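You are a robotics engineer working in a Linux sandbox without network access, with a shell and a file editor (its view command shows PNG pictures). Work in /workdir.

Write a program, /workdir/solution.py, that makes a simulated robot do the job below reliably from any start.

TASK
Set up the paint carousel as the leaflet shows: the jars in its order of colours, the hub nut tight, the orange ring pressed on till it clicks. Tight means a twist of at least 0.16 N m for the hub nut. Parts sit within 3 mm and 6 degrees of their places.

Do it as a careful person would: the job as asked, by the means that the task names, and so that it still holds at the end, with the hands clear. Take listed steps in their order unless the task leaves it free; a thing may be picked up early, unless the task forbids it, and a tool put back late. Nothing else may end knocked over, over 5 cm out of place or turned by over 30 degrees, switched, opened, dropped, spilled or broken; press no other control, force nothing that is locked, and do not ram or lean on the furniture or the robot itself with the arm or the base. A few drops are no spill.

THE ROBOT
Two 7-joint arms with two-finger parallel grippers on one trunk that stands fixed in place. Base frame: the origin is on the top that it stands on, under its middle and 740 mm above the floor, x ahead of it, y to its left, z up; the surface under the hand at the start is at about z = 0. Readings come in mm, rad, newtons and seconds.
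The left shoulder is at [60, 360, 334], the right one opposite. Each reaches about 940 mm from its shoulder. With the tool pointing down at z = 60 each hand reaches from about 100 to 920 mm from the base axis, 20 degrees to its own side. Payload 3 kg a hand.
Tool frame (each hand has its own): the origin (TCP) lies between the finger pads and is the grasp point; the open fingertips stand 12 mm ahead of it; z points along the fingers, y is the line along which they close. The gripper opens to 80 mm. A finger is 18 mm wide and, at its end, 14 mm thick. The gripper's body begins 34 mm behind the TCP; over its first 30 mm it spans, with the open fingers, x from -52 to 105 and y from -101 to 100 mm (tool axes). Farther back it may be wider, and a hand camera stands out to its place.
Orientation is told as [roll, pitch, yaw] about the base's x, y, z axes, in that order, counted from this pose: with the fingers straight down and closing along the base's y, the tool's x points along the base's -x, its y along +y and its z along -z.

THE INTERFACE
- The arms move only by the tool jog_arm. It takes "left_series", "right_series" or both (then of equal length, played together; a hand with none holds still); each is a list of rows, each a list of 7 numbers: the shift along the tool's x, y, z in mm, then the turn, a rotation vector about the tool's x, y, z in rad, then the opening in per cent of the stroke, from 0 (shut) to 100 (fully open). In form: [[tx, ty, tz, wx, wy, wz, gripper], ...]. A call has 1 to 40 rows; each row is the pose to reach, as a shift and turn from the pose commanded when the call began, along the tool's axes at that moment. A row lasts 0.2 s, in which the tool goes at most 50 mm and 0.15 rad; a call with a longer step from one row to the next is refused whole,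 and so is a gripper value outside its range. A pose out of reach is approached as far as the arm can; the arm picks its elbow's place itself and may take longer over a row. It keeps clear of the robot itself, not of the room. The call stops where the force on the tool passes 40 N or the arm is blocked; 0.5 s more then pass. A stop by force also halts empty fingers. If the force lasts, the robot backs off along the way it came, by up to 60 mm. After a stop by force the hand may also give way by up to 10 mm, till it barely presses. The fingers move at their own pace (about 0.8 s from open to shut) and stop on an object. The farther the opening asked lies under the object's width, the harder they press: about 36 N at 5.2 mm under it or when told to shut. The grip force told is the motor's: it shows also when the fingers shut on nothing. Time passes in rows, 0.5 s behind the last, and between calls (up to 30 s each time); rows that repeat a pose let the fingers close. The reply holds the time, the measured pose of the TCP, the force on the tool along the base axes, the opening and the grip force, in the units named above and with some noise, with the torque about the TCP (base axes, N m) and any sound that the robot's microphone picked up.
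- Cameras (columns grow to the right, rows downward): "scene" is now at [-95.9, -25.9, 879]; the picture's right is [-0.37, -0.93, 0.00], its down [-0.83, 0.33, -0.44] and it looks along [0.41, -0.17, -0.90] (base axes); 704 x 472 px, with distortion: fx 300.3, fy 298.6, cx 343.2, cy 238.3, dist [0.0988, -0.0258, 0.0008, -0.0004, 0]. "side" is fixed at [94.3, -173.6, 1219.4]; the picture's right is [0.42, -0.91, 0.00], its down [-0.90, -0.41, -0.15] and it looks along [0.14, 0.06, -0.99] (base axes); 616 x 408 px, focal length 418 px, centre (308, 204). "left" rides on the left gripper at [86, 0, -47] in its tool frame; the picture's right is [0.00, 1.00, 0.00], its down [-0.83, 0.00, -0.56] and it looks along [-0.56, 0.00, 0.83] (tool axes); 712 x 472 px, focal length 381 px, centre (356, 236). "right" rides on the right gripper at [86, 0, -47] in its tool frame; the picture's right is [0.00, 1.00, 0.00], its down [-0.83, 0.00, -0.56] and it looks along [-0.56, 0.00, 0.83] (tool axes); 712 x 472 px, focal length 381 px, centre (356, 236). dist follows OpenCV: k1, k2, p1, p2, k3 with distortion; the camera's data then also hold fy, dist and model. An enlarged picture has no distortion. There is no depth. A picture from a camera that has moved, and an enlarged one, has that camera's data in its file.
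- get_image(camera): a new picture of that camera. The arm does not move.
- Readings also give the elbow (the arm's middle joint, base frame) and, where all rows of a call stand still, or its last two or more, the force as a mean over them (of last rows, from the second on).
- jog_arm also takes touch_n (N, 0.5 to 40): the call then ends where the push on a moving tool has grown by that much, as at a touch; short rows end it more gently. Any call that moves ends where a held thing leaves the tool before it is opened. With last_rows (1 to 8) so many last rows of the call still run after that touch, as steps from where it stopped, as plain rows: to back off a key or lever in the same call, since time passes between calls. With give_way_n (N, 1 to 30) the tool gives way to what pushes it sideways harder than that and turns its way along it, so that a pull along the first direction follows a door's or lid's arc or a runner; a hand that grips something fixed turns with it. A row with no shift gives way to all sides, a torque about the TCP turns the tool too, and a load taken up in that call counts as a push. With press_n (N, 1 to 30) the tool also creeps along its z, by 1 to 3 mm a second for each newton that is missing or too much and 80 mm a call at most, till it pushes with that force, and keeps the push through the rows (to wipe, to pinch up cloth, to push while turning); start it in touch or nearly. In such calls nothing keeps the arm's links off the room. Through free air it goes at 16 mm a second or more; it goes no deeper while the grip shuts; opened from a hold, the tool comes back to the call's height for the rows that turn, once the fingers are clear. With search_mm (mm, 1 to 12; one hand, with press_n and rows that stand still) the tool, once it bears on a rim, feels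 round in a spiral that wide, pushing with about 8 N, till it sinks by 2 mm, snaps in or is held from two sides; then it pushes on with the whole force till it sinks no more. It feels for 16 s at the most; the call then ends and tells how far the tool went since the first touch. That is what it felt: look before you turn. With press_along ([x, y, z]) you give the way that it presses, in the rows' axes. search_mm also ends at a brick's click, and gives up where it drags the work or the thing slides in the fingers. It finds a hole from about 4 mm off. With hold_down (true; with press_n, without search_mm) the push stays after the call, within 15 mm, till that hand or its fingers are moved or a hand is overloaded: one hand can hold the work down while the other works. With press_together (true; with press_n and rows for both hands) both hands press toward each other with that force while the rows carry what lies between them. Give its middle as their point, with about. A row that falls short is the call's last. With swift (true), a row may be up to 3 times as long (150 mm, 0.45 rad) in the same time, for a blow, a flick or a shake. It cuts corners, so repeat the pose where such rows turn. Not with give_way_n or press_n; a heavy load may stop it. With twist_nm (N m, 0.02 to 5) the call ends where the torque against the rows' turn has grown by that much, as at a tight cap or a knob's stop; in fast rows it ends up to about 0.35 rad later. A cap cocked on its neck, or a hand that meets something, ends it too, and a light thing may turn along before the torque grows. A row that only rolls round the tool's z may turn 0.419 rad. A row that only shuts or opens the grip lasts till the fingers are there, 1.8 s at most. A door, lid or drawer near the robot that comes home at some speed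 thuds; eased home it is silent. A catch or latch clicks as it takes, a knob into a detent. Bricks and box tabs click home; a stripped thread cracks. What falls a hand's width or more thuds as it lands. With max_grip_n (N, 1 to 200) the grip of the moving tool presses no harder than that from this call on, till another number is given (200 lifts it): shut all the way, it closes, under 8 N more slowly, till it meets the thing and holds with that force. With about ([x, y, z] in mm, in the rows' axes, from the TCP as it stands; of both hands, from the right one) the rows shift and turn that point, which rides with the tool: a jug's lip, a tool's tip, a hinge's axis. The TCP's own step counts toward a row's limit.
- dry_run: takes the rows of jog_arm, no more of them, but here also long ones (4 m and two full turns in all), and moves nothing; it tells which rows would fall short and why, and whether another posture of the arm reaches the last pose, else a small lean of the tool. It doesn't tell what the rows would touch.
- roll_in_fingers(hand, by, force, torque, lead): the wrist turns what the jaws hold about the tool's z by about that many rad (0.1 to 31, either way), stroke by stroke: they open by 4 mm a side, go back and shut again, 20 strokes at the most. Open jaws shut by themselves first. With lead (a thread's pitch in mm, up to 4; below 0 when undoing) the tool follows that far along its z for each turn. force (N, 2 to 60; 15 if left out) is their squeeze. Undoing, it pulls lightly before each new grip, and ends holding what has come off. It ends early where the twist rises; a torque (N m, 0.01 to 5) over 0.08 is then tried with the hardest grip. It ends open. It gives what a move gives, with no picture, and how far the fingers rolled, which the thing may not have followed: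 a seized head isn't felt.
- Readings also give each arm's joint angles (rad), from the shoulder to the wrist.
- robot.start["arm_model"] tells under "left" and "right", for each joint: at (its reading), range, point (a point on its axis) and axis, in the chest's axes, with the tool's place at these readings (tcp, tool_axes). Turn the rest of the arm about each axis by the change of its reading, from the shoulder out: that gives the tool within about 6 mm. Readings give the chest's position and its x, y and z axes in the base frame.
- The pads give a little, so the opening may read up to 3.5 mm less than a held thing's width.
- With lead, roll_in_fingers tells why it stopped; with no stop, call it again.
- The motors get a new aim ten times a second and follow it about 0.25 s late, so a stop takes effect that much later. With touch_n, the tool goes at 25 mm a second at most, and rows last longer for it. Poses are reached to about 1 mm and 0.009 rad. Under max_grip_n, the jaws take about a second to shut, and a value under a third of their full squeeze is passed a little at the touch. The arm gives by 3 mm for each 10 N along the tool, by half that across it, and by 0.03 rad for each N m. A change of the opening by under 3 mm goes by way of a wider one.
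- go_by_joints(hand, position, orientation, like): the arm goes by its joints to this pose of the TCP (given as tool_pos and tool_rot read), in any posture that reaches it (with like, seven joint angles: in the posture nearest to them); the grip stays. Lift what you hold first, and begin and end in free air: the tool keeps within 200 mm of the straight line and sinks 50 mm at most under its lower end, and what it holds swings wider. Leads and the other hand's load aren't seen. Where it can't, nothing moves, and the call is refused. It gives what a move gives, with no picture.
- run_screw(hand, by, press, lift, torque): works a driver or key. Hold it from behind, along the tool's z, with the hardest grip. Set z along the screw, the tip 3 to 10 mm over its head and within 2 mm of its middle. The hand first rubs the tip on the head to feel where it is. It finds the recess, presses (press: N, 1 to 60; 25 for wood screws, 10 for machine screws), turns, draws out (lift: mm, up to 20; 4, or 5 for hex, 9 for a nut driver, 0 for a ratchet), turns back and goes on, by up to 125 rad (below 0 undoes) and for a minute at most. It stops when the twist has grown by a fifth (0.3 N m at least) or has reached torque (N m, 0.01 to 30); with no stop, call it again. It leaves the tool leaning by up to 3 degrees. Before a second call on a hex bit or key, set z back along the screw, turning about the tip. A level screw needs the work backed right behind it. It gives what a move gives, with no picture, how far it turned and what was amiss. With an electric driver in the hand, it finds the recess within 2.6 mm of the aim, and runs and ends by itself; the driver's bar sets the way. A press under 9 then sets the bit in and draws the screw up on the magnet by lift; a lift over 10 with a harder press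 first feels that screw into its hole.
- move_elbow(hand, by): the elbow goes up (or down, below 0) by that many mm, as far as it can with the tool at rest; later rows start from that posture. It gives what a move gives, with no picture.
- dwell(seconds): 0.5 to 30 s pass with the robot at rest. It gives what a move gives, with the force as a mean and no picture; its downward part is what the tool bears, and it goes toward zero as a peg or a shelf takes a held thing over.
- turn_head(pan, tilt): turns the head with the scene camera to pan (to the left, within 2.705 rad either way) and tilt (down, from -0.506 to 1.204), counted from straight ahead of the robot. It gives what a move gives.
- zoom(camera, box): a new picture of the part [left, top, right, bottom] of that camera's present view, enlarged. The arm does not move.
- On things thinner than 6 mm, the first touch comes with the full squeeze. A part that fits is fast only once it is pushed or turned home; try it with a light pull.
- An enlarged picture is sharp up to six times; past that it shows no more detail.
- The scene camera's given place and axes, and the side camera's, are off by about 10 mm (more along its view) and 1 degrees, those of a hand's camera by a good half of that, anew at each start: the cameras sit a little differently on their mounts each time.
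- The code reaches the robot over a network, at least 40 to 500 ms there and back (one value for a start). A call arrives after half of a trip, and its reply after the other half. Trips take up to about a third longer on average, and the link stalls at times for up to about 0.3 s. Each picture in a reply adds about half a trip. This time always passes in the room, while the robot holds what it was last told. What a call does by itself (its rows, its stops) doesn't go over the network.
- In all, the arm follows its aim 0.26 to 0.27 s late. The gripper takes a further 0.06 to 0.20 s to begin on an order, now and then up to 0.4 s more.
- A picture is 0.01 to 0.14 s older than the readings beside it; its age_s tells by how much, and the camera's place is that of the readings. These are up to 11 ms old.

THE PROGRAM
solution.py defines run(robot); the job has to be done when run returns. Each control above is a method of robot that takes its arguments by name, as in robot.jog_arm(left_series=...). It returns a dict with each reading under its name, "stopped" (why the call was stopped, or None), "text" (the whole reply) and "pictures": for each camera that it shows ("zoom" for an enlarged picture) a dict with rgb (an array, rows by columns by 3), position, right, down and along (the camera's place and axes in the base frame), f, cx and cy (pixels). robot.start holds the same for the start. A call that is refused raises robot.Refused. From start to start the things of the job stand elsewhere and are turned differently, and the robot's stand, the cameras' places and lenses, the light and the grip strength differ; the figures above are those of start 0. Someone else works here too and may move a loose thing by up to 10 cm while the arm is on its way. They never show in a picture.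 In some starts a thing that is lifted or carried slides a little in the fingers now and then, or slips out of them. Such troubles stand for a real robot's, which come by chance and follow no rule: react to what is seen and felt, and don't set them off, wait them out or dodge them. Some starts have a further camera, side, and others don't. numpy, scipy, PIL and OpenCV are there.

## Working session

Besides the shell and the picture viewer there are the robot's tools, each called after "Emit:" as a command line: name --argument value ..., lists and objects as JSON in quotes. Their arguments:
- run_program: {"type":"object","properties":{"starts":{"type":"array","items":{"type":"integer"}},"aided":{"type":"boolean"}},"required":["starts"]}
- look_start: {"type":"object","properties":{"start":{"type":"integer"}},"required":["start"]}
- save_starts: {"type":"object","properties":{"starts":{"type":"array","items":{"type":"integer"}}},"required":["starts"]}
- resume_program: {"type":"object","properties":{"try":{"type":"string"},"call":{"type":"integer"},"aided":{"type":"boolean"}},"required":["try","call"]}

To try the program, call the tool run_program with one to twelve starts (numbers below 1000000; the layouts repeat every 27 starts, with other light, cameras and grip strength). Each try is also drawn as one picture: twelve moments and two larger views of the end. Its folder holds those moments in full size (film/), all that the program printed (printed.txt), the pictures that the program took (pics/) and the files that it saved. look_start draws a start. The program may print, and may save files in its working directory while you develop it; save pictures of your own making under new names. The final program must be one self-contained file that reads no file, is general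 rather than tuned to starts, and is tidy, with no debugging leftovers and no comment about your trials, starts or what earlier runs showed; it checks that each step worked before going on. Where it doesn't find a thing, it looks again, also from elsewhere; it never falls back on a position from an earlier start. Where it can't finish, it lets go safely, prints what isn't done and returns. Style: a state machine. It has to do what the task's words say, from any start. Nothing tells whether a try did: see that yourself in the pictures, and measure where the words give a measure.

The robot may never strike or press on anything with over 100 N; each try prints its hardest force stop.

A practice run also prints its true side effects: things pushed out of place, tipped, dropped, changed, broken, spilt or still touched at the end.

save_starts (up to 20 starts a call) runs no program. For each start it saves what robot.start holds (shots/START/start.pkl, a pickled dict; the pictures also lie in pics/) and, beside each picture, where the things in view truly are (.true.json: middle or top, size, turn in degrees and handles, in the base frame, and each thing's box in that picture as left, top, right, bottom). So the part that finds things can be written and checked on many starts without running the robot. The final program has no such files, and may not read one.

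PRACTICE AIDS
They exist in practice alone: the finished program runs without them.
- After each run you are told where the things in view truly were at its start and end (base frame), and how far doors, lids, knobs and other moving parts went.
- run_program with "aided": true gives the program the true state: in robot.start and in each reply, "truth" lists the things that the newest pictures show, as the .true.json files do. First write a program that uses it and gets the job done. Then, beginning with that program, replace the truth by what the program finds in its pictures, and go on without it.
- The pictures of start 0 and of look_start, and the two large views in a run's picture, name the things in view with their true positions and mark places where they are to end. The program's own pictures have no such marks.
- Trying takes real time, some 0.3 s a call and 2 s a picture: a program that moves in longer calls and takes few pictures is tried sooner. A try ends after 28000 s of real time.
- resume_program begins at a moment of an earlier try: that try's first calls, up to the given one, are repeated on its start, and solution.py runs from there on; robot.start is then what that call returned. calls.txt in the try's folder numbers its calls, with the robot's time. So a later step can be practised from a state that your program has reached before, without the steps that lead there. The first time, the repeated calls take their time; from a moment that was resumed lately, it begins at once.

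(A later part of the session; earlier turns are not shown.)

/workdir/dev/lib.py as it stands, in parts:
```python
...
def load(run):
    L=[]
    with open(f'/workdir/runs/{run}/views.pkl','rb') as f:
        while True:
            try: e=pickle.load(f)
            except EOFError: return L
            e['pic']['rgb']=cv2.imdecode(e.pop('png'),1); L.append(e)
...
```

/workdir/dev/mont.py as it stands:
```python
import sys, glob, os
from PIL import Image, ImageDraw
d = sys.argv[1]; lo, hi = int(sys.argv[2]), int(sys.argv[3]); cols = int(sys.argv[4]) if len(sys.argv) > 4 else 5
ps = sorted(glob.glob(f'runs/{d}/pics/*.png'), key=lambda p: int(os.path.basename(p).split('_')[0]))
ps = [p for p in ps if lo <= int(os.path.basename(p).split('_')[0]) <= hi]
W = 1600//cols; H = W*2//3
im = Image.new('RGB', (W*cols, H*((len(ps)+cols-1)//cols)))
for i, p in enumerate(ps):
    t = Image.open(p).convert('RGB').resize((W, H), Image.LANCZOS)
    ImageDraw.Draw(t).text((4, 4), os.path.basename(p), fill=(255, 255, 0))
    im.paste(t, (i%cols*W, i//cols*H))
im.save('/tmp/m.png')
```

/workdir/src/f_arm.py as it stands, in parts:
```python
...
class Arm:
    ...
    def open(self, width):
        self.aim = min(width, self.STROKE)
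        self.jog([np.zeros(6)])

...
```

View /tmp/a.png

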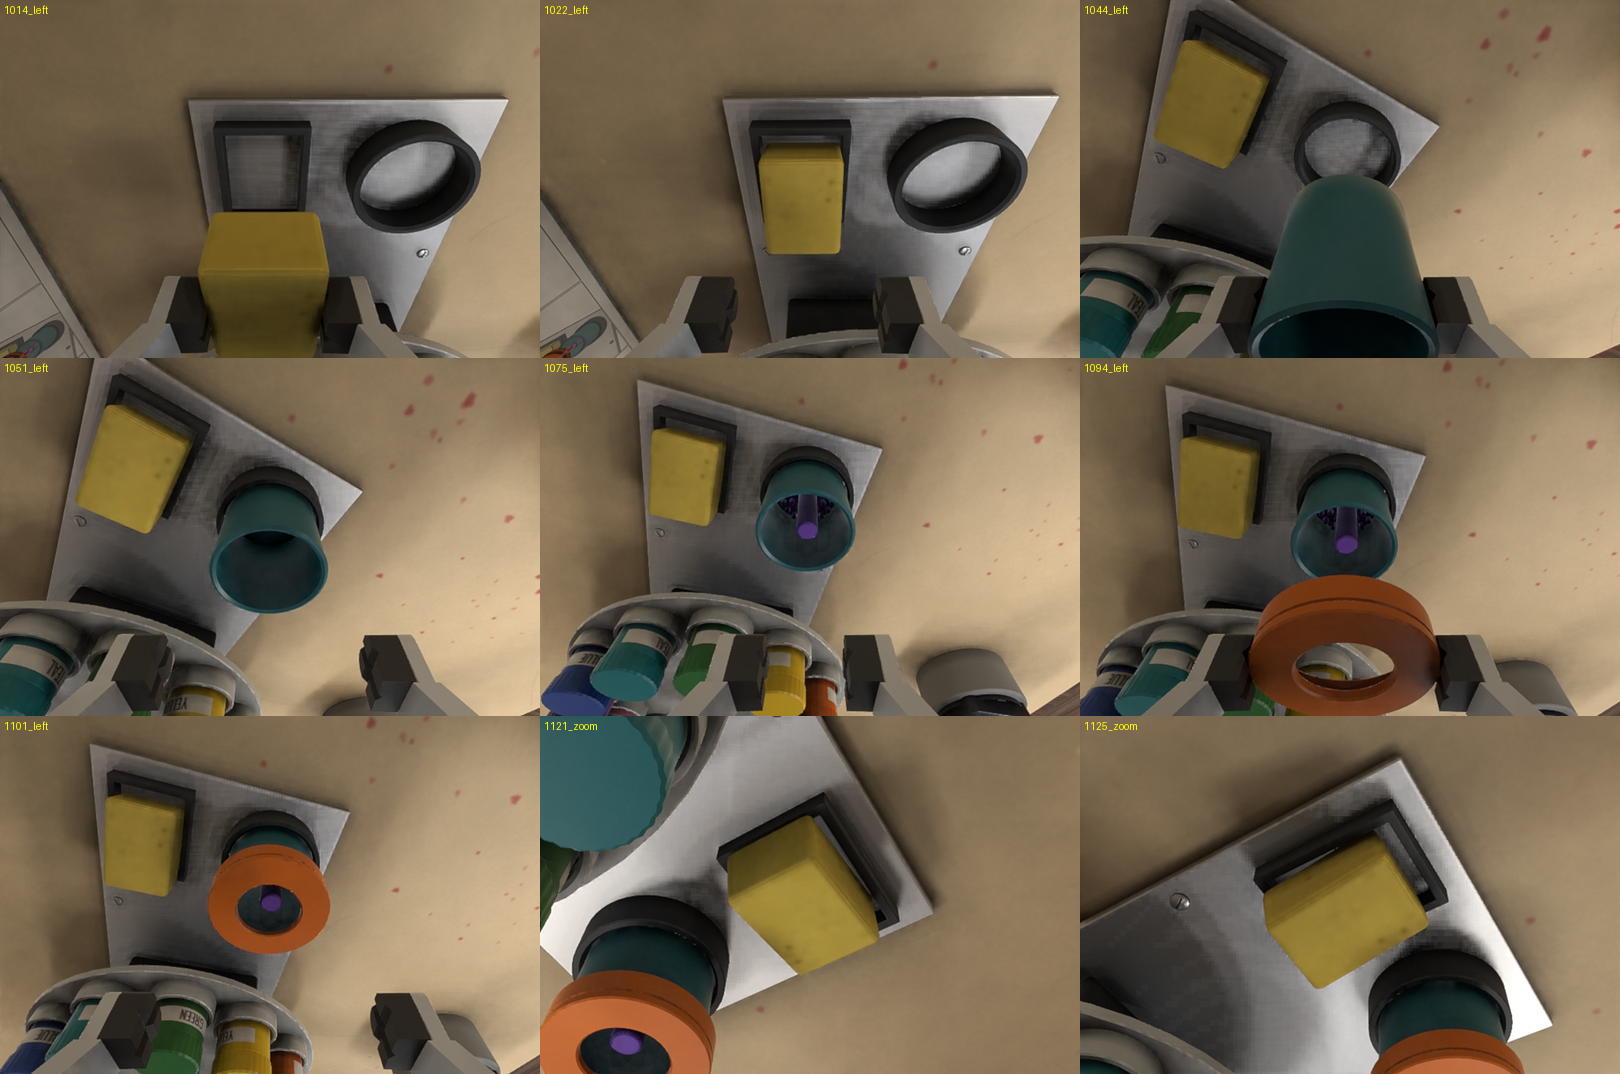

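View /tmp/m.png

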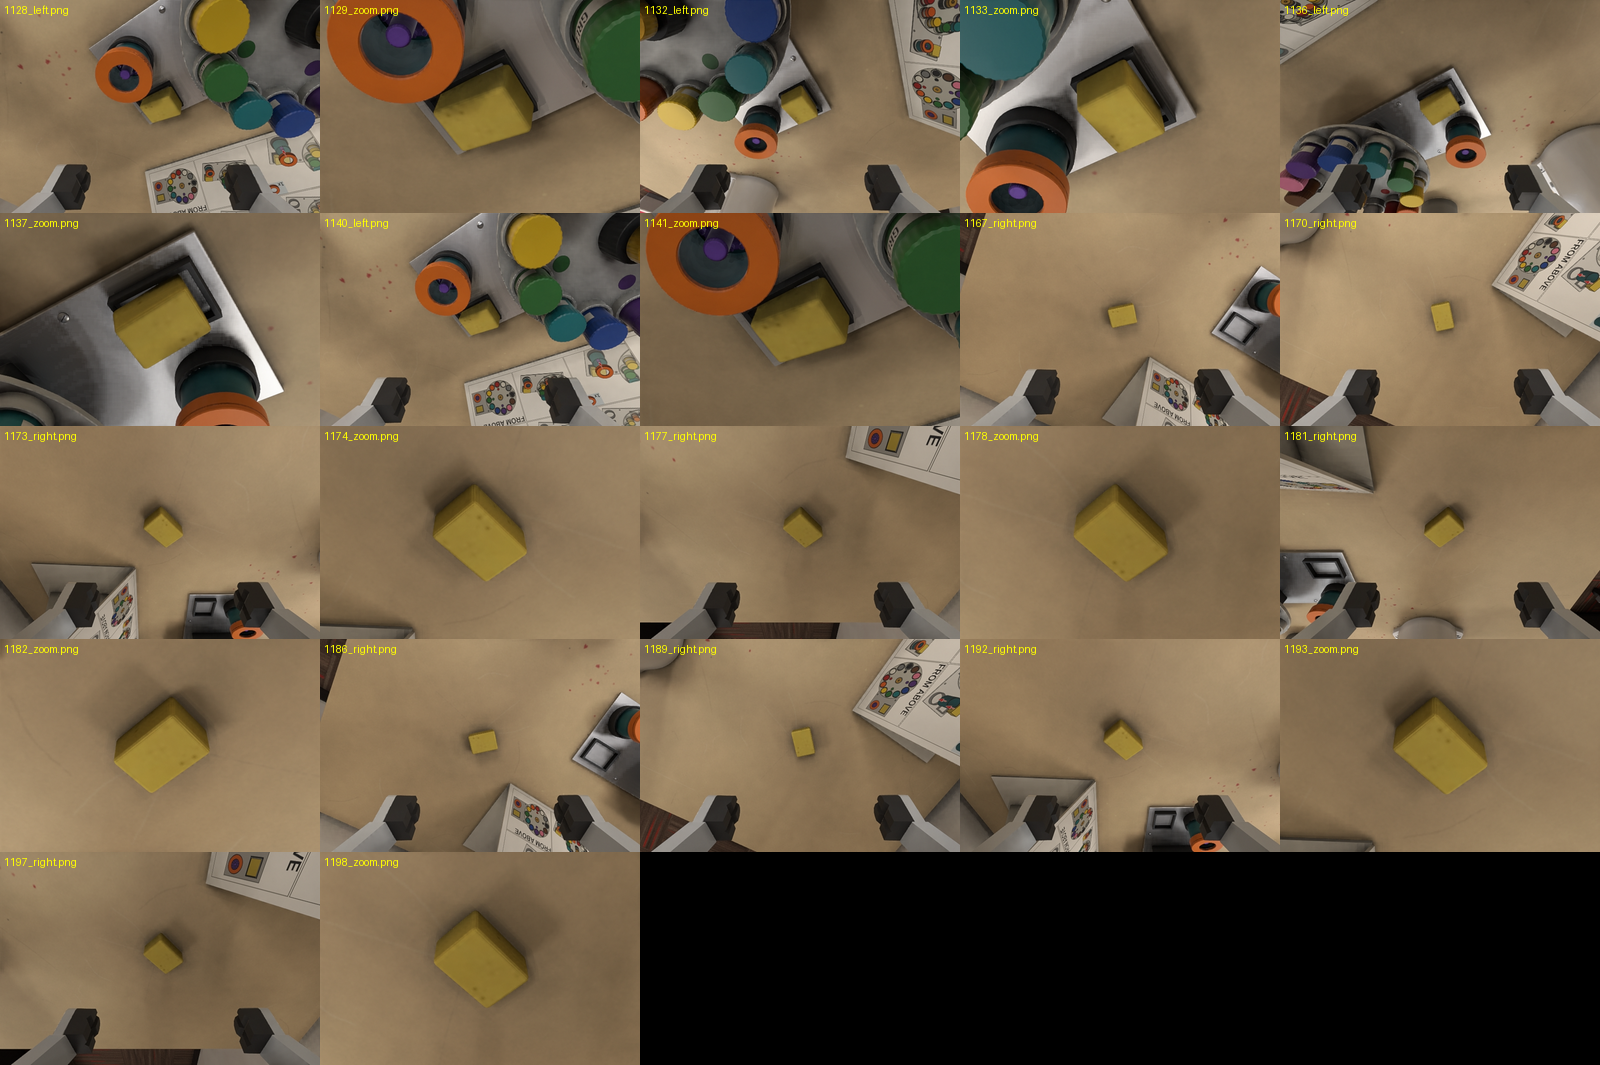

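```bash
cd /workdir; awk '$1>=868 && $1<=960' runs/041_start23/calls.txt | tr '\n' ';'; echo; cat runs/041_start23/pics/1014_left.json; echo; cat runs/041_start23/pics/1022_left.json; echo; ls dev; cat dev/suffix.py; cat build.sh
```

```text
868 1204.4 s jog_arm;869 1206.6 s jog_arm;870 1208.1 s jog_arm;871 1208.2 s get_image;872 1209.9 s jog_arm;873 1214.8 s jog_arm;874 1214.9 s get_image;875 1217.3 s jog_arm;876 1218.9 s jog_arm;877 1221.3 s jog_arm;878 1222.6 s jog_arm;879 1224.4 s jog_arm;880 1224.5 s get_image;881 1224.9 s dry_run;882 1225.0 s dry_run;883 1225.1 s dry_run;884 1225.2 s dry_run;885 1226.5 s jog_arm;886 1229.3 s go_by_joints;887 1229.4 s dry_run;888 1229.5 s dry_run;889 1231.4 s go_by_joints;890 1231.5 s dry_run;891 1231.7 s dry_run;892 1232.8 s go_by_joints;893 1233.0 s dry_run;894 1233.1 s dry_run;895 1233.2 s dry_run;896 1237.4 s go_by_joints;897 1237.5 s dry_run;898 1237.7 s dry_run;899 1239.2 s jog_arm;900 1239.3 s get_image;901 1242.3 s jog_arm;902 1244.0 s jog_arm;903 1246.2 s jog_arm;904 1248.7 s jog_arm;905 1248.8 s get_image;906 1250.6 s jog_arm;907 1259.0 s jog_arm;908 1262.2 s jog_arm;909 1264.3 s jog_arm;910 1265.3 s jog_arm;911 1266.3 s jog_arm;912 1266.4 s get_image;913 1268.1 s jog_arm;914 1269.0 s jog_arm;915 1269.1 s dry_run;916 1270.7 s jog_arm;917 1271.2 s dry_run;918 1271.4 s dry_run;919 1279.1 s jog_arm;920 1281.3 s jog_arm;921 1283.0 s jog_arm;922 1285.2 s jog_arm;923 1286.2 s jog_arm;924 1288.1 s jog_arm;925 1288.2 s get_image;926 1288.5 s dry_run;927 1288.6 s dry_run;928 1288.7 s dry_run;929 1288.9 s dry_run;930 1290.6 s jog_arm;931 1293.4 s go_by_joints;932 1293.5 s dry_run;933 1293.7 s dry_run;934 1295.2 s jog_arm;935 1295.3 s get_image;936 1297.5 s jog_arm;937 1299.1 s jog_arm;938 1301.4 s jog_arm;939 1303.8 s jog_arm;940 1304.0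 s get_image;941 1305.7 s jog_arm;942 1314.1 s jog_arm;943 1314.2 s get_image;944 1316.3 s jog_arm;945 1318.0 s jog_arm;946 1319.7 s jog_arm;947 1321.9 s jog_arm;948 1338.8 s jog_arm;949 1340.2 s jog_arm;950 1342.1 s jog_arm;951 1342.2 s get_image;952 1342.6 s dry_run;953 1342.8 s dry_run;954 1342.9 s dry_run;955 1343.0 s dry_run;956 1344.7 s jog_arm;957 1346.6 s go_by_joints;958 1351.0 s go_by_joints;959 1353.2 s go_by_joints;960 1353.3 s dry_run;
{"position": [305.8, -269.9, 135.0], "right": [-1.0, 0.0012, -0.0034], "down": [-0.0009, 0.8262, 0.5634], "along": [0.0035, 0.5634, -0.8262], "f": 381.0, "cx": 356.0, "cy": 236.0, "age_s": 0.039}
{"position": [304.5, -272.8, 127.5], "right": [-0.9999, 0.0094, -0.004], "down": [0.0051, 0.7995, 0.6006], "along": [0.0089, 0.6006, -0.7995], "f": 381.0, "cx": 356.0, "cy": 236.0, "age_s": 0.04}
base0.py
base_fit.pkl
base_fit2.pkl
cover.py
drop.py
e1.py
e2.py
e3.py
e4.py
e5.py
e6.py
e7.py
e8.py
e9.py
ed.py
fallen.py
final_040.py
fitbase.py
fitparts.py
fl.sh
flip.py
keep_036b.py
keep_038.py
kin0.py
lastpics.py
lib.py
man0.py
mont.py
rests.py
rests1.pkl
rests2.pkl
selfc.py
src_037
suffix.py
t31.py
t32.py
t41.py
t8.py
tones.pkl
tr.py
vis0.py


# ---- dev only
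import pickle as _pk, time as _tm, builtins as _bi, traceback as _tb
np.set_printoptions(precision=2,suppress=True,linewidth=200,legacy='1.25')
_LOG=open('log.txt','w'); _T0=_tm.time(); _N=[0]; _JOB=[None]
def print(*a): _bi.print(*a,file=_LOG,flush=True)
class _Spy:
    def __init__(s,r): s.r=r; s.start=r.start; s.Refused=r.Refused; s.last=r.start; s.n=0; s.dry=0
    def __getattr__(s,name):
        def call(**k):
            if _tm.time()-_T0>3300: raise RuntimeError('WATCHDOG')
            try: r=getattr(s.r,name)(**k)
            except s.r.Refused as e: print('    REFUSED',name,str(e)[:200]); raise
            s.n+=1
            if name=='dry_run':
                s.dry+=1
                if 'fall short' in r['text']: print('    dry',len(list(k.values())[0]),r['text'][r['text'].index('fall short'):][:230].replace('\n',' '))
            elif name in('get_image','zoom'):
                pic=list(r['pictures'].values())[0]; _N[0]+=1
                e=dict(hand=k['camera'],pic=pic,truth=r.get('truth'),read={a:b for a,b in s.last.items() if a not in('pictures','text','truth','arm_model')},tag=_JOB[0].tag if _JOB[0] else '',name=getattr(_JOB[0],'name',None))
                ok,e['png']=cv2.imencode('.png',pic['rgb']); e['pic']={a:b for a,b in pic.items() if a!='rgb'}
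                with open('views.pkl','ab') as f: _pk.dump(e,f)
                n=e['name']; TN={'thrust bearing':'bearing','rinse cup':'cup','brush scrubber':'scrubber','hub nut':'nut','blotting block':'sponge','splash ring':'ring'}
                t=[t for t in e['truth'] or [] if TN.get(t['name'],t['name'].split()[0])==n]; h=k['camera']
                print('    pic',_N[0]-1,h,*[('TRUE',x['centre'],x['yaw'],x['tilt'],'in tool',Pose(s.last[h+'_tool_pos'],tool_axes(*s.last[h+'_tool_rot'])).local(x['centre']).round(1).tolist()) for x in t])
            else:
                s.last=r; h=k.get('hand') or ('left' if 'left_series' in k else 'right')
                x=[l for l in r['text'].split('\n') if l.startswith(('heard','stopped')) or 'out of reach' in l]
                print('   ',s.n,r['clock'],name[:3],h[0],len(k.get(h+'_series',[])),{a:b for a,b in k.items() if 'series' not in a and a not in('like','position','orientation','hand')} or '',r[h+'_tool_pos'],r[h+'_tool_rot'],'F',r[h+'_contact_force'],'Mz',r[h+'_moment'][2],'o',r[h+'_opening'],'q3',r[h+'_joint angles'][2],*[l[:130] for l in x])
            return r
        return call
def _wrap(name):
    f=getattr(Job,name)
    def g(self,*a,**k):
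        if _tm.time()-_T0>3300: raise RuntimeError('WATCHDOG')
        self.tag=name; print(name.upper(),getattr(self,'name',''),'real %.0f'%(_tm.time()-_T0))
        try: return f(self,*a,**k)
        except Trouble as e: print('  TROUBLE',e); raise
    g.__name__=name; setattr(Job,name,g)
for _n in 'wake survey calibrate locate choose plan make_room approach grasp carry align put_back seat set_down thread tighten snap_on release verify verify_aside search recover inspect centre finish'.split():
    if hasattr(Job,_n): _wrap(_n)
def run(robot):
    spy=_Spy(robot); j=_JOB[0]=Job(spy); j.tag=''
    try: j.run()
    except Exception: print(_tb.format_exc()); _bi.print('CRASH',_tb.format_exc()[-300:])
    finally: _pk.dump({h:(a.lens.mount.p,a.lens.mount.R,a.lens.table) for h,a in zip(('left','right'),j.arms)}|{'base':j.room.base and (j.room.base.p,j.room.base.R)},open('state.pkl','wb'))
    _bi.print('left:',j.room.waiting(),dict(j.troubles)); print('END calls',spy.n,'dry',spy.dry,'real %.0f'%(_tm.time()-_T0))
#!/bin/sh
cd /workdir
if [ "$1" = final ]; then cat src/*.py | grep -v '# dev$' > solution.py; else cat src/*.py dev/suffix.py > solution.py; fi
python3 -m py_compile solution.py
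```

```bash
cd /workdir; cat src/f_arm.py
```

```text
# ---------------------------------------------------------------- the arms

class Trouble(Exception):
    """A step did not go as planned."""


def subdivided(path, step, turn=0.13):
    """The poses after the first of a path, at most `step` and `turn` apart."""
    poses = []
    for a, b in zip(path, path[1:]):
        rotation = rotvec_of(a.R.T @ b.R)
        count = int(max(norm(b.p - a.p) / step, norm(rotation) / turn)) + 1
        poses += [Pose(a.p + share * (b.p - a.p), a.R @ turned(share * rotation))
                  for share in np.arange(1, count + 1) / count]
    return poses


def offset(a, b):
    """How far apart two poses are: distance and angle."""
    return norm(a.p - b.p), norm(rotvec_of(a.R.T @ b.R))


def wrist_of(pose):
    return pose.world(-250 * UP)


def camera_pose(target, distance, yaw, pitch=0.0):
    """The tool's pose from which its camera looks at that point."""
    axes = tool_axes(0, pitch, yaw)
    return Pose(target - axes @ (distance * CAMERA_AIM + CAMERA_PLACE), axes)


class Arm:
    """One arm with its gripper and camera."""

    STROKE = 80.0
    WRIST_MIDDLE, WRIST_SPAN = -0.785, 2.86  # of the left arm; the right one is its mirror image

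    def __init__(self, robot, side):
        self.robot, self.side, self.reply = robot, side, robot.start
        self.sign = 1 if side == "left" else -1
        self.shoulder = np.array([60.0, 360.0 * self.sign, 0.0])
        self.rest = self.from_polar([484, 1.05 * self.sign, 410, 0, 0, 0])
        self.lens, self.aim, self.sounds = Lens(), self.STROKE, []
        self.balked = []  # places of the wrist that it fell short of

    def read(self, name):
        return np.array(self.reply[f"{self.side}_{name}"])

    @property
    def pose(self):
        return Pose(self.read("tool_pos"), tool_axes(*self.read("tool_rot")))

    @property
    def opening(self):
        return float(self.read("opening"))

    @property
    def free_turn(self):
        """How far the wrist can still turn clockwise."""
        return self.WRIST_SPAN + self.sign * (self.read("joint angles")[6] - self.WRIST_MIDDLE)

    def polar(self, pose):
        """Radius and azimuth about the shoulder, height, roll, pitch and the wrist's turn."""
        d, (roll, pitch, yaw) = pose.p - self.shoulder, tool_angles(pose.R)
        azimuth = bearing_of(d)
        return np.array([norm(d[:2]), azimuth, d[2], roll, pitch,
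                         wrap(yaw - azimuth, self.WRIST_MIDDLE * self.sign)])

    def from_polar(self, polar):
        radius, azimuth, z, roll, pitch, wrist = polar
        return Pose(self.shoulder + radius * heading(azimuth) + z * UP, tool_axes(roll, pitch, wrist + azimuth))

    def links(self, pose):
        """The middles of balls that roughly fill the wrist and the forearm, with the tool at that pose."""
        along, knuckle = pose.R[:, 2], pose.world(-210 * UP)
        across = unit(np.cross(along, (self.shoulder - knuckle) * [1, 1, 0]))
        wrist = knuckle + 88 * np.cross(across, along)
        forearm = unit(self.shoulder + 334 * UP - wrist)
        return wrist + np.array([-bulge * self.sign * across + back * forearm
                                 for bulge, back in ((0, 0), (75, 0), (0, 110), (60, 110), (0, 220))])

    def swing(self, stops):
        """A path round the shoulder, after the first of these poses; the wrist stays within its range."""
        path, polars = [], [self.polar(stop) for stop in stops]
        for a, b in zip(polars, polars[1:]):
            count = int(max(abs(b[1] - a[1]) / 0.4, abs(b[5] - a[5]) / 1.5)) + 1
            path += [self.from_polar(a + (b - a) * (k + 1) / count) for k in range(count)]
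        return path

    def series(self, rows):
        return {f"{self.side}_series": [[*map(float, row), 100 * self.aim / self.STROKE] for row in rows]}

    def rows_through(self, poses):
        rows, turn, back = [], np.zeros(3), self.pose.inverse()
        for pose in poses:
            local = back * pose
            ways = rotvec_of(local.R) + 2 * np.pi * np.arange(-1, 2)[:, None] * unit(rotvec_of(local.R))
            turn = ways[norm(ways - turn).argmin()]
            rows.append([*local.p, *turn])
        return rows

    def note(self, reply):
        self.reply = reply
        self.sounds += re.findall(r"heard: (.*)", reply["text"])
        return reply["stopped"]

    def jog(self, rows, **options):
        """Plays rows of shift and turn; returns why they stopped early, if they did."""
        try:
            return self.note(self.robot.jog_arm(**self.series(rows), **options))
        except self.robot.Refused as refusal:
            raise Trouble(f"the {self.side} arm refused to move: {refusal}") from refusal

    def rehearse(self, path):
        try:
            return self.robot.dry_run(**self.series(self.rows_through(path)))["text"]
        except self.robot.Refused:
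            return "it would fall short"

    def can_follow(self, path):
        return "fall short" not in self.rehearse(path)

    def can_reach(self, pose):
        """Whether any posture reaches that pose."""
        verdict = self.rehearse([pose])
        return "fall short" not in verdict or "another posture of the arm reaches" in verdict

    def jump(self, pose):
        """Goes to a pose by the joints, into the posture with the elbow upright, if it can.
        At rest the shoulder is swivelled, which turns its bulge out of the other arm's way."""
        radius, azimuth, z, _, _, wrist = self.polar(pose)
        shoulder, elbow = (radius - 470) / 370 - (z - 190) / 800, 2.45 - (radius - 470) / 245 - (z - 190) / 800
        swivel = 1.5 if pose is self.rest else 0.0
        like = [-azimuth * self.sign - swivel, shoulder, swivel, elbow, 0, np.pi - shoulder - elbow, wrist * self.sign]
        try:
            self.note(self.robot.go_by_joints(hand=self.side, position=pose.p.tolist(), like=[float(q) for q in like],
                                              orientation=tool_angles(pose.R).tolist()))
        except self.robot.Refused:
            return False
        return offset(self.pose, pose)[0] < 10

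    def follow(self, path, step=42.0, **options):
        """Moves along a path; returns why it stopped early, if it did."""
        while path:
            poses = subdivided([self.pose, *path], step)
            now, path = poses[:38], poses[38:]
            stopped = self.jog(self.rows_through(now + now[-1:]), **options)
            if stopped:
                return stopped
            distance, angle = offset(self.pose, now[-1])
            if distance > 12 or angle > 0.06:
                self.balked.append(wrist_of(now[-1]))
                raise Trouble(f"the {self.side} arm fell short of its aim")
        return None

    def go(self, path, step=42.0, **options):
        stopped = self.follow(path, step, **options)
        if stopped:
            raise Trouble(f"the {self.side} arm was stopped: {stopped}")

    def lower(self, pose, back=UP):
        """Feels its way to a pose, in stages that take out the arm's error; tells how far short it ended."""
        for rise, step in ((30, 10.0), (13, 5.0), (0, 2.0)):
            stage = pose.shifted(rise * back)
            if (self.pose.p - stage.p) @ back > 1 and self.follow([stage], step, touch_n=4):
                break
        return (self.pose.p - pose.p) @ back

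    def twist(self, angle, pitch=0.0, step=0.25, **options):
        """Turns clockwise about the tool's z, sinking as along a thread of that pitch."""
        angles = np.linspace(0, angle, int(abs(angle) / step) + 2)[1:]
        return self.jog([(0, 0, pitch * a / (2 * np.pi), 0, 0, a) for a in [*angles, angle, angle]], **options)

    def press(self, force, **options):
        """Pushes down with that force, on the spot."""
        if self.pose.R[2, 2] > -0.999:
            options["press_along"] = [float(v) for v in -UP @ self.pose.R]
        return self.jog([np.zeros(6)] * 8, press_n=force, **options)

    def open(self, width):
        self.aim = min(width, self.STROKE)
        self.jog([np.zeros(6)])

    def shut(self, force):
        self.aim = 0.0
        self.jog([np.zeros(6)] * 2, max_grip_n=force)

    def look(self):
        picture = self.robot.get_image(camera=self.side)["pictures"][self.side]
        return View(picture, self.pose, self.opening, self.lens)

    def enlarge(self, view, point, span):
        """A closer picture of what the present view shows within `span` of a point."""
        half = np.minimum(span / view.scale(point) * view.size / view.size[1], view.size / 2)
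        middle = np.clip(view.project(point), half, view.size - half)
        box = [int(v) for v in (*(middle - half), *(middle + half))]
        return View(self.robot.zoom(camera=self.side, box=box)["pictures"]["zoom"], view.tool, self.opening, self.lens)
```

```bash
cd /workdir; cat src/g_room.py
```

```text
# ---------------------------------------------------------------- the room

HAND = Shape([Box((-20, -102, -110), (20, 102, -34)), Box((-53, -18, -82), (-20, 18, -45)),
              Box((20, -15, -83), (112, 15, -44)), Box((-25, -103, -155), (25, 103, -113)),
              Cylinder(50, -215, -108), Cylinder(70, -370, -215)])
MAST = Shape([Cylinder(50, 0, 30), Box((-40, -25, 30), (72, 25, 104)),
              Cylinder(22, 104, 200, (-16, 0)), Cylinder(24, 200, 320, (-36, 0))])
FLANGE = Box((-160, -98, 0), (5, 98, 20))
ARM_FOOT = Shape([FLANGE, Cylinder(72, 0, 90), Cylinder(50, 90, 400)], bulk=[FLANGE, Cylinder(78, 0, 400)])
ROBOT = [Body(MAST, Pose([0, 0, 0]))] + [Body(ARM_FOOT, Pose([60, y, 0])) for y in (-360, 360)]

TRAVEL_HEIGHT = 185.0  # of the tool; what it holds then passes over the shaft and the jars
HOVER = 62.0  # over a grasp or a release, where the camera checks it
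HAND_ROOM = 150.0  # things nearer than this to a grasp may be in the way
ROBOT_ROOM = 130.0  # nearer than this to the robot's body, the arms refuse many grasps


def hand_points(opening):
    return np.concatenate([finger_shape(min(opening, Arm.STROKE)).skin, HAND.skin])


def distance_to(bodies, points):
    return np.min([body.distance(points) for body in bodies], 0)


def clearance(path, points, bodies, enough=25.0):
    """How near these points of the tool come to the bodies along a path, up to `enough`."""
    swept = np.concatenate([pose.world(points) for pose in path[:1] + subdivided(path, 22.0, 0.2)])
    gap = enough if swept[:, 2].min() > 1.5 else 0.0
    for body in bodies:
        reach = np.hypot(body.shape.radius, body.shape.height / 2) + gap
        near = swept[norm(swept - body.middle) < reach]
        if len(near):
            gap = min(gap, body.distance(near).min())
    return gap


def arm_clearance(arm, path, bodies):
    """How near the wrist and the forearm come to the table and the things on it along a path."""
    balls = np.concatenate([arm.links(pose) for pose in path[:1] + subdivided(path, 45.0, 0.3)])
    gaps = [body.distance(balls).min() for body in bodies if body not in ROBOT]
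    return min([balls[:, 2].min() + 15, *gaps]) - 58


class Room:
    """Where things are believed to be, and which parts are mounted."""

    def __init__(self):
        self.base, self.cards, self.parts, self.mounted = None, [], {}, set()
        self.top, self.shunned = None, []  # the table's top, and spots on it that proved awkward

    def fixed(self):
        return self.bodies(but=STEPS)

    def body(self, name):
        return Body(SHAPES[name], self.parts[name])

    def things(self, but=()):
        """All that stands on the table."""
        base = [Body(BASE, self.base)] if self.base else []
        return base + self.cards + [self.body(name) for name in self.parts if name not in but]

    def bodies(self, but=()):
        return ROBOT + self.things(but)

    def waiting(self):
        return [name for name in STEPS if name not in self.mounted]

    def place_of(self, name):
        """Where the leaflet wants a part; the jars go by the turntable as it sits."""
        if name not in JARS:
            return self.base * PLACES[name]
        index = JARS.index(name)
        turntable = self.parts["turntable"] if "turntable" in self.mounted else self.place_of("turntable")
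        return turntable * Pose(SOCKETS[index], spun(index * np.pi / 6))

    def carousel(self):
        """The shape of the turntable with the jars that it holds."""
        jars = [Cylinder(17.4, 16, 46.5, SOCKETS[JARS.index(name)], face=True) for name in JARS if name in self.mounted]
        return Shape(TURNTABLE.solids + jars, TURNTABLE.marks)

    def turn_carousel(self, pose):
        self.parts["turntable"] = pose
        self.parts.update({name: self.place_of(name) for name in JARS if name in self.mounted})

    def will_be_covered(self, name, arms):
        """Whether the carousel may be in the way of the hands when this part's turn comes."""
        part, grip, turn = self.body(name), GRIPS[kind_of(name)], STEPS.index(name)
        gap = norm(part.pose.p - self.base.p) - TURNTABLE.radius - part.shape.radius
        if gap < 6 or gap < HAND_ROOM and distance_to(ROBOT, part.pose.p) < ROBOT_ROOM:
            return True
        bodies = [Body(SHAPES[other], self.place_of(other)) for other in STEPS[:turn]] + self.fixed()
        return not any(cost < 9 for arm in arms
                       for cost, _ in rated(arm, grasps(name, grip, part.pose, 0.0), hand_points(grip.wide), bodies))

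    def release_of(self, name):
        """The part where the hand lets it go, and the bodies beside it there."""
        part = Body(SHAPES[name], self.place_of(name).shifted(DROPS.get(name, 0) * UP))
        return part.pose, apart_from(part, self.bodies(but=[name]))

    def is_crowded(self, name):
        """Whether a hand has no room at a part's place."""
        (pose, beside), grip = self.release_of(name), GRIPS[kind_of(name)]
        return all(clearance([put], hand_points(grip.loose), beside) <= 3 for put in grasps(name, grip, pose, 0.0))

    def loose_near(self, point, but):
        """The small loose parts that are near enough to a point to hinder a hand there, the nearest first."""
        distances = {name: self.body(name).distance(point) for name in self.waiting()
                     if name in self.parts and name not in (*but, "turntable")}
        return sorted((name for name in distances if distances[name] < HAND_ROOM), key=distances.get)

    def lacking(self, names):
        """The room as it would be without these parts."""
        room = copy.copy(self)
        room.parts = {name: pose for name, pose in self.parts.items() if name not in names}
        return room

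    def free_spots(self, name, arm, arms, crowded):
        """Bare places on the table, away from the `crowded` ones, where `arm` can set a part down
        and it is easily taken up again."""
        radius, place = SHAPES[name].radius, self.place_of(name).p
        spots = lattice(range(120, 600, 20), range(-660, 661, 20), [0])
        room = distance_to(self.bodies(but=[name]), spots + 4 * UP) - radius
        free = ((room > 34) & (distance_to(ROBOT + self.cards, spots + 60 * UP) > 75)
                & (distance_to(ROBOT, spots) > ROBOT_ROOM + 4) & (norm(spots - self.base.p) > 165 + radius))
        able = [other for other in arms if can_release(other, place)]

        def cost(spot, gap):
            return (reach_cost(arm, spot) + min(reach_cost(a, spot) + reach_cost(a, place) for a in able)
                    + 60 / min(gap, 70) + (norm(spot - place) + norm(spot - self.parts[name].p)) / 500
                    + 20 * sum(norm(spot - other) < HAND_ROOM + radius for other in crowded)
                    + 8 * sum(norm(spot - other) < 60 for other in self.shunned)
                    + 50 * (norm((spot - self.parts[name].p)[:2]) < 60))

        best = []
        for value, k in sorted((cost(spots[k], room[k]), k) for k in np.flatnonzero(free)):
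            is_new = len(best) < 5 and all(norm(spots[k] - other) > 70 for other in best)
            if value < np.inf and is_new and self.top.is_bare(spots[k], radius + 36):
                best.append(spots[k])
        return best


# ---------------------------------------------------------------- planning

TILTS = (0.0, 0.3, -0.15, 0.6, -0.3, 0.9, -0.48, -0.62, 1.0, 1.1)  # of the tool, its camera's side up

# From the travel height down to the grasp; from that height to over the release; the part's pose at the end.
Move = namedtuple("Move", "ladder route goal")


def ladders(arm, pose, back):
    """Ways down to a pose from the travel height: straight, from farther out, from ahead."""
    hover = pose.shifted(HOVER * back)
    top = hover.at_height(max(TRAVEL_HEIGHT, hover.p[2] + 1))
    outward = unit((pose.p - arm.shoulder) * [1, 1, 0])
    return [[top.shifted(shift), hover, pose] for shift in (0 * UP, 90 * outward, 100 * LEVEL[0])]


def routes(arm, start, end):
    """The stops between two poses at the travel height or over it: direct, or turning in the open."""
    a, b = arm.polar(start), arm.polar(end)
    azimuth = arm.sign * np.clip(arm.sign * (a[1] + b[1]) / 2, -0.7, 0.9)
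    return [end], [arm.from_polar([460, azimuth, max(a[2], b[2], 230), *pose[3:]]) for pose in (a, b)] + [end]


def find_route(arm, before, put, points, bodies):
    """A clear route to over `put` that the arm can go, with its way down, after the path `before`."""
    start = before[-1] if before else arm.pose
    for top, hover, _ in ladders(arm, put, UP):
        for stops in routes(arm, start, top):
            route = arm.swing([start] + stops) + [hover]
            if (clearance([start] + route, points, bodies) > 5 and arm_clearance(arm, [start] + route, bodies) > 0
                    and arm.can_follow(before + route + [put])):
                return route
    return None


def reach_cost(arm, wrist):
    """How ill it suits the arm to have its wrist over that point."""
    radius, inward = norm((wrist - arm.shoulder)[:2]), -arm.sign * bearing_of(wrist - arm.shoulder)
    if not 215 < radius < 795:
        return np.inf
    return max(340 - radius, 0) / 20 + max(radius - 650, 0) / 40 + 4 * max(inward - 1.15, 0)


def can_release(arm, wrist):
    """Near its own shoulder a loaded arm runs into the robot's body."""
    return 305 < norm((wrist - arm.shoulder)[:2]) < 795


def awkwardness(arm, pose):
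    """How far from its ease a pose takes the arm; infinite where it is not worth asking."""
    radius, _, _, _, pitch, wrist = arm.polar(pose)
    twist = abs(wrist - Arm.WRIST_MIDDLE * arm.sign)
    if radius > 930 or any(norm(wrist_of(pose) - place) < 30 for place in arm.balked):
        return np.inf
    return reach_cost(arm, wrist_of(pose)) + 4 * max(twist - 2.3, 0) + 0.15 * twist + 3 * abs(pitch)


def grips_of(name, pose):
    """The grips for a part that rests like this, and the same by the fingertips, only just open enough."""
    grips = [GRIPS[kind_of(name)]]
    if name == "sponge":
        grips = [grip for grip in (*grips, SPONGE_LENGTHWISE) if abs(pose.R[2, grip.axis]) < 0.72]
    return grips, [grip._replace(wide=grip.width + 9, loose=grip.width + 9, shy=10) for grip in grips]


def grasps(name, grip, pose, tilt):
    """Poses of the tool that hold a part with that grip, however it rests."""
    height, lowest = SHAPES[name].height, Body(SHAPES[name], pose).skin()[:, 2].min()
    along = height - grip.height if pose.lean > HEAD_DOWN else min(grip.height, height + 5 * pose.R[2, 2])
    point = pose.world(along * UP)
    point[2] = max(point[2], 2.5 + 12 * np.cos(tilt) + 9 * abs(np.sin(tilt)))
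    if name == "sponge":
        yaw, count = bearing_of(pose.R[:, grip.axis]) - np.pi / 2, 2
    else:
        yaw, count = (bearing_of(pose.R[:, 2]), 2) if np.sin(pose.lean) > UPRIGHT else (pose.yaw, 24)
    lifts = (0, 5) if 2 < lowest and point[2] < lowest + 22 else (0,)
    turns = [tool_axes(0, tilt, yaw + k * 2 * np.pi / count) for k in range(count)]
    return [Pose(point + lift * UP - grip.shy * abs(np.sin(tilt)) * axes[:, 2], axes)
            for lift in lifts for axes in turns]


def chords(part, points, directions):
    """The length of a part along lines through these points, and how far along each its middle is."""
    steps = np.arange(-64, 65, 2.0)
    inside = np.clip(0.5 - part.distance(points[:, None] + steps[:, None] * directions[:, None]) / 2, 0, 1)
    return 2 * inside.sum(1), inside @ steps / (inside.sum(1) + 1e-6)


def pinches(part, rng, count):
    """Random ways for the pads to meet a part where its two sides are about parallel:
    the points between them, the tool's axes, the widths and how badly each holds."""
    points = part.pose.world(rng.uniform(part.shape.skin.min(0), part.shape.skin.max(0), (count, 3)))
    axes = tool_axes(rng.normal(0, 0.3, count), rng.triangular(-0.7, 0, 1.4, count), rng.uniform(-np.pi, np.pi, count))
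    width, middle = chords(part, points, axes[:, :, 1])
    around = np.array([chords(part, points + side * axes[:, :, k], axes[:, :, 1]) for k in (0, 2) for side in (-3, 3)])
    taper, skew = np.abs(around[:, 0] - width).max(0) / 3, np.abs(around[:, 1] - middle).max(0) / 3
    points += middle[:, None] * axes[:, :, 1]
    fault = 4 * taper + 4 * skew + norm(points - part.middle) / 8 + 3 * (1 + axes[:, 2, 2])
    good = (width > 9) & (taper < 0.8) & (skew < 0.9)
    return points[good], axes[good], width[good], fault[good]


def rough_grasps(part, others, force, rng):
    """(grip, pose) of grasps from any side, with hardly any room to spare, the best first."""
    batches = [pinches(part, rng, 4000) for _ in range(12)]
    points, axes, width, fault = (np.repeat(column, 4, 0) for column in joined(batches))
    on_pad = rng.uniform((-7, 0, -2), (7, 0, 9.5), points.shape)
    points -= np.einsum("nij,nj->ni", axes, on_pad)
    wide = np.minimum(width + rng.uniform(4, 18, len(width)), Arm.STROKE)
    finger = np.concatenate([solid.skin(6.0) for solid in finger_shape(0).solids[3:]])
    near, options = [part] + [body for body in others if body.distance(part.middle) < 80], []
    for batch in np.array_split(np.argsort(fault), len(fault) // 500 + 1):
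        spread = finger + wide[batch, None, None] / 2 * LEVEL[1]
        tips = points[batch, None] + np.hstack([spread, spread * [1, -1, 1]]) @ axes[batch].transpose(0, 2, 1)
        gaps = tips[..., 2].min(1) - 1
        for body in near:
            gaps[gaps > 0.5] = np.minimum(gaps[gaps > 0.5], body.distance(tips[gaps > 0.5]).min(1))
        options += [(fault[k] + max(on_pad[k, 2] - 5, 0) / 2 + 6 / gap, k) for k, gap in zip(batch, gaps) if gap > 0.5]
    for _, k in sorted(options):
        yield Grip(0, width[k], force, wide[k], wide[k] + 8, rough=True), Pose(points[k], axes[k])


def held_in(tool, pose):
    """A part's pose in the tool's frame, once the fingers have centred and squared it."""
    held, across = tool.inverse() * pose, np.array([1, 0, 1])
    if abs(held.R[1, 2]) > 0.7:
        return held
    squaring = turned(np.cross(held.R[:, 2], unit(held.R[:, 2] * across)))
    return Pose(squaring @ held.p * across, squaring @ held.R)


def set_downs(part, spots, held, righting):
    """Poses of the tool that set a part on these spots: as it lay or, with `righting`, upright (on its side
    if it was head down). Where the hand would meet the table, the part is left to tip or sink the last bit."""
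    up, hand = held.R @ (UP if righting else part.pose.R[2]), hand_points(Arm.STROKE)
    slant = np.arctan2(-up[0], -up[2])
    pitch = np.sign(slant) * np.pi / 2 * (righting and part.pose.lean > HEAD_DOWN) - slant
    for gap, tip in itertools.product((0, 3) if righting else (0, 3, 8, 14), np.linspace(0, 0.22, 12)):
        axes = tool_axes(0, pitch - np.sign(pitch) * tip, 0) @ held.R
        put = resting(part.shape, 0 * UP, axes).shifted(gap * UP) * held.inverse()
        if put.world(hand)[:, 2].min() > 2:
            return [pose * put for spot in spots for pose in turns_of(Pose(spot), 12)]
    return []


def rated(arm, poses, points, bodies, back=None, margin=3.0):
    """(cost, pose) of those poses that the hand can come to, the best first."""
    options = []
    for pose in poses:
        cost = awkwardness(arm, pose)
        if cost < np.inf:
            path = [pose, pose.shifted(HOVER * (-pose.R[:, 2] if back is None else back))]
            gap = clearance(path, points, bodies)
            if gap > margin and (gap := min(gap, arm_clearance(arm, path, bodies))) > margin:
                options.append((cost + 40 / gap, pose))
    return sorted(options, key=lambda option: option[0])


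def turns_of(pose, count):
    return [pose * Pose([0, 0, 0], spun(k * 2 * np.pi / count)) for k in range(count)]


def apart_from(body, others):
    """The other bodies, but for those that this one rests on."""
    return [other for other in others if other.distance(body.skin()).min() > 4]


class Planner:
    """Finds how one arm takes a part from where it is to its place, or else to rest on one of some spots."""

    def __init__(self, arm, room, name, grip, spots, righting=True):
        self.arm, self.name, self.grip, self.spots, self.righting = arm, name, grip, spots, righting
        self.part, self.others = room.body(name), room.bodies(but=[name])
        self.place, self.beside = room.release_of(name) if spots is None else (None, self.others)
        self.open_hand, self.loose_hand = hand_points(grip.wide), hand_points(grip.loose)
        self.releases, self.reachable = {}, {}

    def can_reach(self, pose):
        key = tuple(np.round(np.append(pose.p / 4, 20 * pose.R[:2])))
        if key not in self.reachable:
            self.reachable[key] = self.arm.can_reach(pose)
        return self.reachable[key]

    def rate_releases(self, held):
        if self.spots is None:
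            poses = [goal * held.inverse() for goal in turns_of(self.place, LIKENESS.get(self.name, 24))]
        else:
            poses = set_downs(self.part, self.spots, held, self.righting)
        poses = [pose for pose in poses if can_release(self.arm, wrist_of(pose))]
        options = rated(self.arm, poses, self.loose_hand, self.beside, UP)
        return [(cost + self.righting_cost(put * held), put) for cost, put in options]

    def righting_cost(self, pose):
        """How hard it will be to stand the part up, if this pose leaves it on its side."""
        if not FALLEN < pose.lean < HEAD_DOWN:
            return 0.0
        grip = grips_of(self.name, pose)[0][0]
        from_its_head = [pick for tilt in (-0.48, 0.9) for pick in grasps(self.name, grip, pose, tilt)
                         if pick.R[:, 2] @ pose.R[:, 2] < 0]
        costs = [cost for cost, _ in rated(self.arm, from_its_head, self.open_hand, self.others)]
        return np.mean((costs + [30, 30])[:2])

    def puts(self, pick, held):
        """(cost, the tool's pose) of the releases that go with a grasp, the best first."""
        turn_matters = self.name in LIKENESS and self.spots is None
        key = tuple(np.round(np.append(held.p, 50 * (held.R if turn_matters else held.R[:, 2]))))
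        if key not in self.releases:
            self.releases[key] = self.rate_releases(held)
        options, arm = [], self.arm
        for cost, put in self.releases[key]:
            wrist = arm.polar(put)[5]
            if self.name == "nut" and self.spots is None:  # its first turn onto the thread has to be a long one
                cost += 2 * max(Arm.WRIST_MIDDLE * arm.sign + 1.8 - wrist, 0)
            options.append((cost + 0.15 * abs(wrist - arm.polar(pick)[5]) + norm(put.p - pick.p) / 400, put))
        return sorted(options, key=lambda option: option[0])

    def picks(self, poses):
        """(cost, grasp, its releases) for those of these poses that will do, the best first."""
        options = []
        for cost, pick in rated(self.arm, poses, self.open_hand, self.others, margin=0.5 if self.grip.rough else 3.0):
            if self.part.distance(pick.world(HAND.skin)).min() > 2:
                puts = self.puts(pick, held_in(pick, self.part.pose))
                options += [(cost + puts[0][0], pick, puts)] if puts else []
        return sorted(options, key=lambda option: option[0])

    def route_for(self, before, held, puts):
        """A route to one of the best releases and the part's pose there, or None."""
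        load = np.concatenate([self.loose_hand, held.world(self.part.shape.skin)])
        for put in itertools.islice((put for _, put in puts[:12] if self.can_reach(put)), 3):
            route = find_route(self.arm, before, put, load, self.others)
            if route:
                return route, put * held
        return None

    def comes_free(self, lift):
        """Whether the part, drawn along this path of the tool, keeps off what is round it or at least no nearer."""
        skin = self.part.skin()
        swept = np.concatenate([pose.world(lift[0].local(skin)) for pose in subdivided(lift, 8.0)])
        return all(body.distance(swept).min() > min(body.distance(skin).min() - 2, 2) for body in self.others)

    def ways_out(self, pick):
        """The clear ladders to a grasp: along the fingers or, for a part that lies under something, nearly level."""
        backs, level = [-pick.R[:, 2]], unit(pick.R[:, 2] * [-1, -1, -0.1])
        path, bodies = [pick, pick.shifted(HOVER * level)], [self.part, *self.others]
        if self.grip.rough and clearance(path, self.open_hand, bodies) > 0.5:
            backs.append(level)
        for back in backs:
            for top, hover, _ in ladders(self.arm, pick, back):
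                if clearance([hover, top], self.open_hand, self.others) > 5 and self.comes_free([pick, hover, top]):
                    yield [top, hover, pick]

    def search(self, picks, travel, visits=4):
        """Takes the hand over a grasp from which the whole move can be made, and returns that move."""
        able = ((pick, puts) for _, pick, puts in picks
                if self.can_reach(pick) and any(self.can_reach(put) for _, put in puts[:12]))
        for pick, puts in itertools.islice(able, visits):
            for top, hover, _ in self.ways_out(pick):
                if self.can_reach(top) and travel(top) and self.arm.can_follow([hover, pick]):
                    found = self.route_for([hover, pick, hover, top], held_in(pick, self.part.pose), puts)
                    if found:
                        return Move([top, hover, pick], *found)
                    break
        return None
```

```bash
cd /workdir; cat dev/lib.py | head -60; grep -c "fell short" runs/03[0-9]*/log.txt | grep -v ':0'; python3 - <<'EOF'
import pickle,glob
p=glob.glob('shots/*/start.pkl')[0]
s=pickle.load(open(p,'rb'))
import pprint
m=s['arm_model']['left']
pprint.pprint(m,width=200,compact=True)
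EOF
```

```text
import os,sys,glob,pickle,time
os.environ['OMP_NUM_THREADS']='1'; os.environ['OPENBLAS_NUM_THREADS']='1'
for f in sorted(glob.glob('/workdir/src/*.py')): exec(compile(open(f).read(),f,'exec'))
from PIL import Image
np.set_printoptions(precision=2,suppress=True,linewidth=200)
def mkview(e,lens):
    h=e['hand']; r=e['read']; return View(e['pic'],Pose(r[h+'_tool_pos'],tool_axes(*r[h+'_tool_rot'])),r[h+'_opening'],lens[h])
def lenses(): return {'left':Lens(),'right':Lens()}
def draw(v,bodies,k=1,blockers=()):
    im=cv2.resize(np.uint8(v.image),None,fx=k,fy=k,interpolation=cv2.INTER_CUBIC)
    for b in bodies:
        P,_=b.shape.edges(b.pose.local(v.camera.p)); P=b.pose.world(P); P=P[v.shows(P,blockers)] if len(P) else P
        for u in v.project(P): cv2.circle(im,tuple(np.round((u+.5)*k-.5).astype(int)),1,(0,255,0),-1)
    return im
def sheet(ims,cols,name='/workdir/v/a.png',scale=1):
    ims=[cv2.resize(np.uint8(i if i.ndim==3 else np.dstack([i]*3)),None,fx=scale,fy=scale,interpolation=cv2.INTER_AREA) for i in ims]
    h=max(i.shape[0] for i in ims); w=max(i.shape[1] for i in ims); M=np.zeros((h*((len(ims)+cols-1)//cols),w*cols,3),np.uint8)
    for k,i in enumerate(ims): M[k//cols*h:k//cols*h+i.shape[0],k%cols*w:k%cols*w+i.shape[1]]=i
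    Image.fromarray(M).save(name)
def load(run):
    L=[]
    with open(f'/workdir/runs/{run}/views.pkl','rb') as f:
        while True:
            try: e=pickle.load(f)
            except EOFError: return L
            e['pic']['rgb']=cv2.imdecode(e.pop('png'),1); L.append(e)
def calibrated(run):
    s=pickle.load(open(f'/workdir/runs/{run}/state.pkl','rb')); le=lenses()
    for h in le: le[h].mount=Pose(*s[h][:2]); le[h].table=s[h][2]
    return le,Pose(*s['base'])
TN={'thrust bearing':'bearing','rinse cup':'cup','brush scrubber':'scrubber','hub nut':'nut','blotting block':'sponge','splash ring':'ring'}
def truths(e):
    return {TN.get(t['name'],t['name'].split()[0]):t for t in e['truth'] or []}
def tpose(t,n):
    yaw=np.radians(t['yaw'])-(np.pi/2 if n=='turntable' else 0)
    return Pose(np.array(t['centre'])-SHAPES[n].height/2*UP,spun(yaw))
runs/030_start8/log.txt:4
runs/032_start92/log.txt:2
runs/033_start89/log.txt:2
runs/034_start90/log.txt:1
runs/036_start110/log.txt:2
runs/037_start142/log.txt:2
runs/038_start89/log.txt:2
runs/039_start146/log.txt:2
{'at': [0.40457, 0.11153, 0.08063, 2.00137, -0.01047, 1.02905, 0.49026],
 'axis': [[0.0, 0.0, -1.0], [0.3937, 0.9192, 0.0], [-0.1023, 0.0438, -0.9938], [0.466, 0.8847, -0.009], [-0.7559, 0.4034, 0.5156], [0.4708, 0.8822, 0.0], [0.0, 0.0, 1.0]],
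 'point': [[60.0, 360.0, 0.0], [60.0, 360.0, 0.0], [92.3, 346.2, 314.1], [164.8, 307.9, 304.9], [493.0, 133.7, 177.6], [493.0, 133.7, 177.6], [570.7, 92.3, 70.6]],
 'range': [[-2.86234, 2.86234], [-1.72788, 1.72788], [-2.86234, 2.86234], [0.10472, 3.03687], [-2.86234, 2.86234], [-0.57596, 3.12414], [-3.64774, 2.07694]],
 'slides': [False, False, False, False, False, False, False],
 'tcp': [570.7, 92.3, -29.4],
 'tool_axes': [[-1.0, -0.0001, 0.0], [-0.0001, 1.0, 0.0], [0.0, 0.0, -1.0]]}
```

```bash
cd /workdir; python3 dev/mont.py 041_start20 40 330 6; ls runs/041_start20/pics/*.png | sed 's/.*\///' | sort -n | head -60 | tr '\n' ' '
```

```text
000_left.png 000_right.png 000_scene.png 000_side.png 007_left.png 011_left.png 017_right.png 020_right.png 024_right.png 028_right.png 031_right.png 037_left.png 040_left.png 044_left.png 053_left.png 066_left.png 069_left.png 073_left.png 074_zoom.png 080_left.png 081_zoom.png 087_left.png 088_zoom.png 099_left.png 105_left.png 109_left.png 116_left.png 129_right.png 135_right.png 138_right.png 145_right.png 168_left.png 174_left.png 178_left.png 184_left.png 195_left.png 201_left.png 204_left.png 211_left.png 223_right.png 228_right.png 231_right.png 239_right.png 249_right.png 255_right.png 258_right.png 317_right.png 328_right.png 337_right.png 341_right.png 344_right.png 345_zoom.png 348_right.png 349_zoom.png 357_right.png 360_right.png 364_right.png 365_zoom.png 368_right.png 369_zoom.png 
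```

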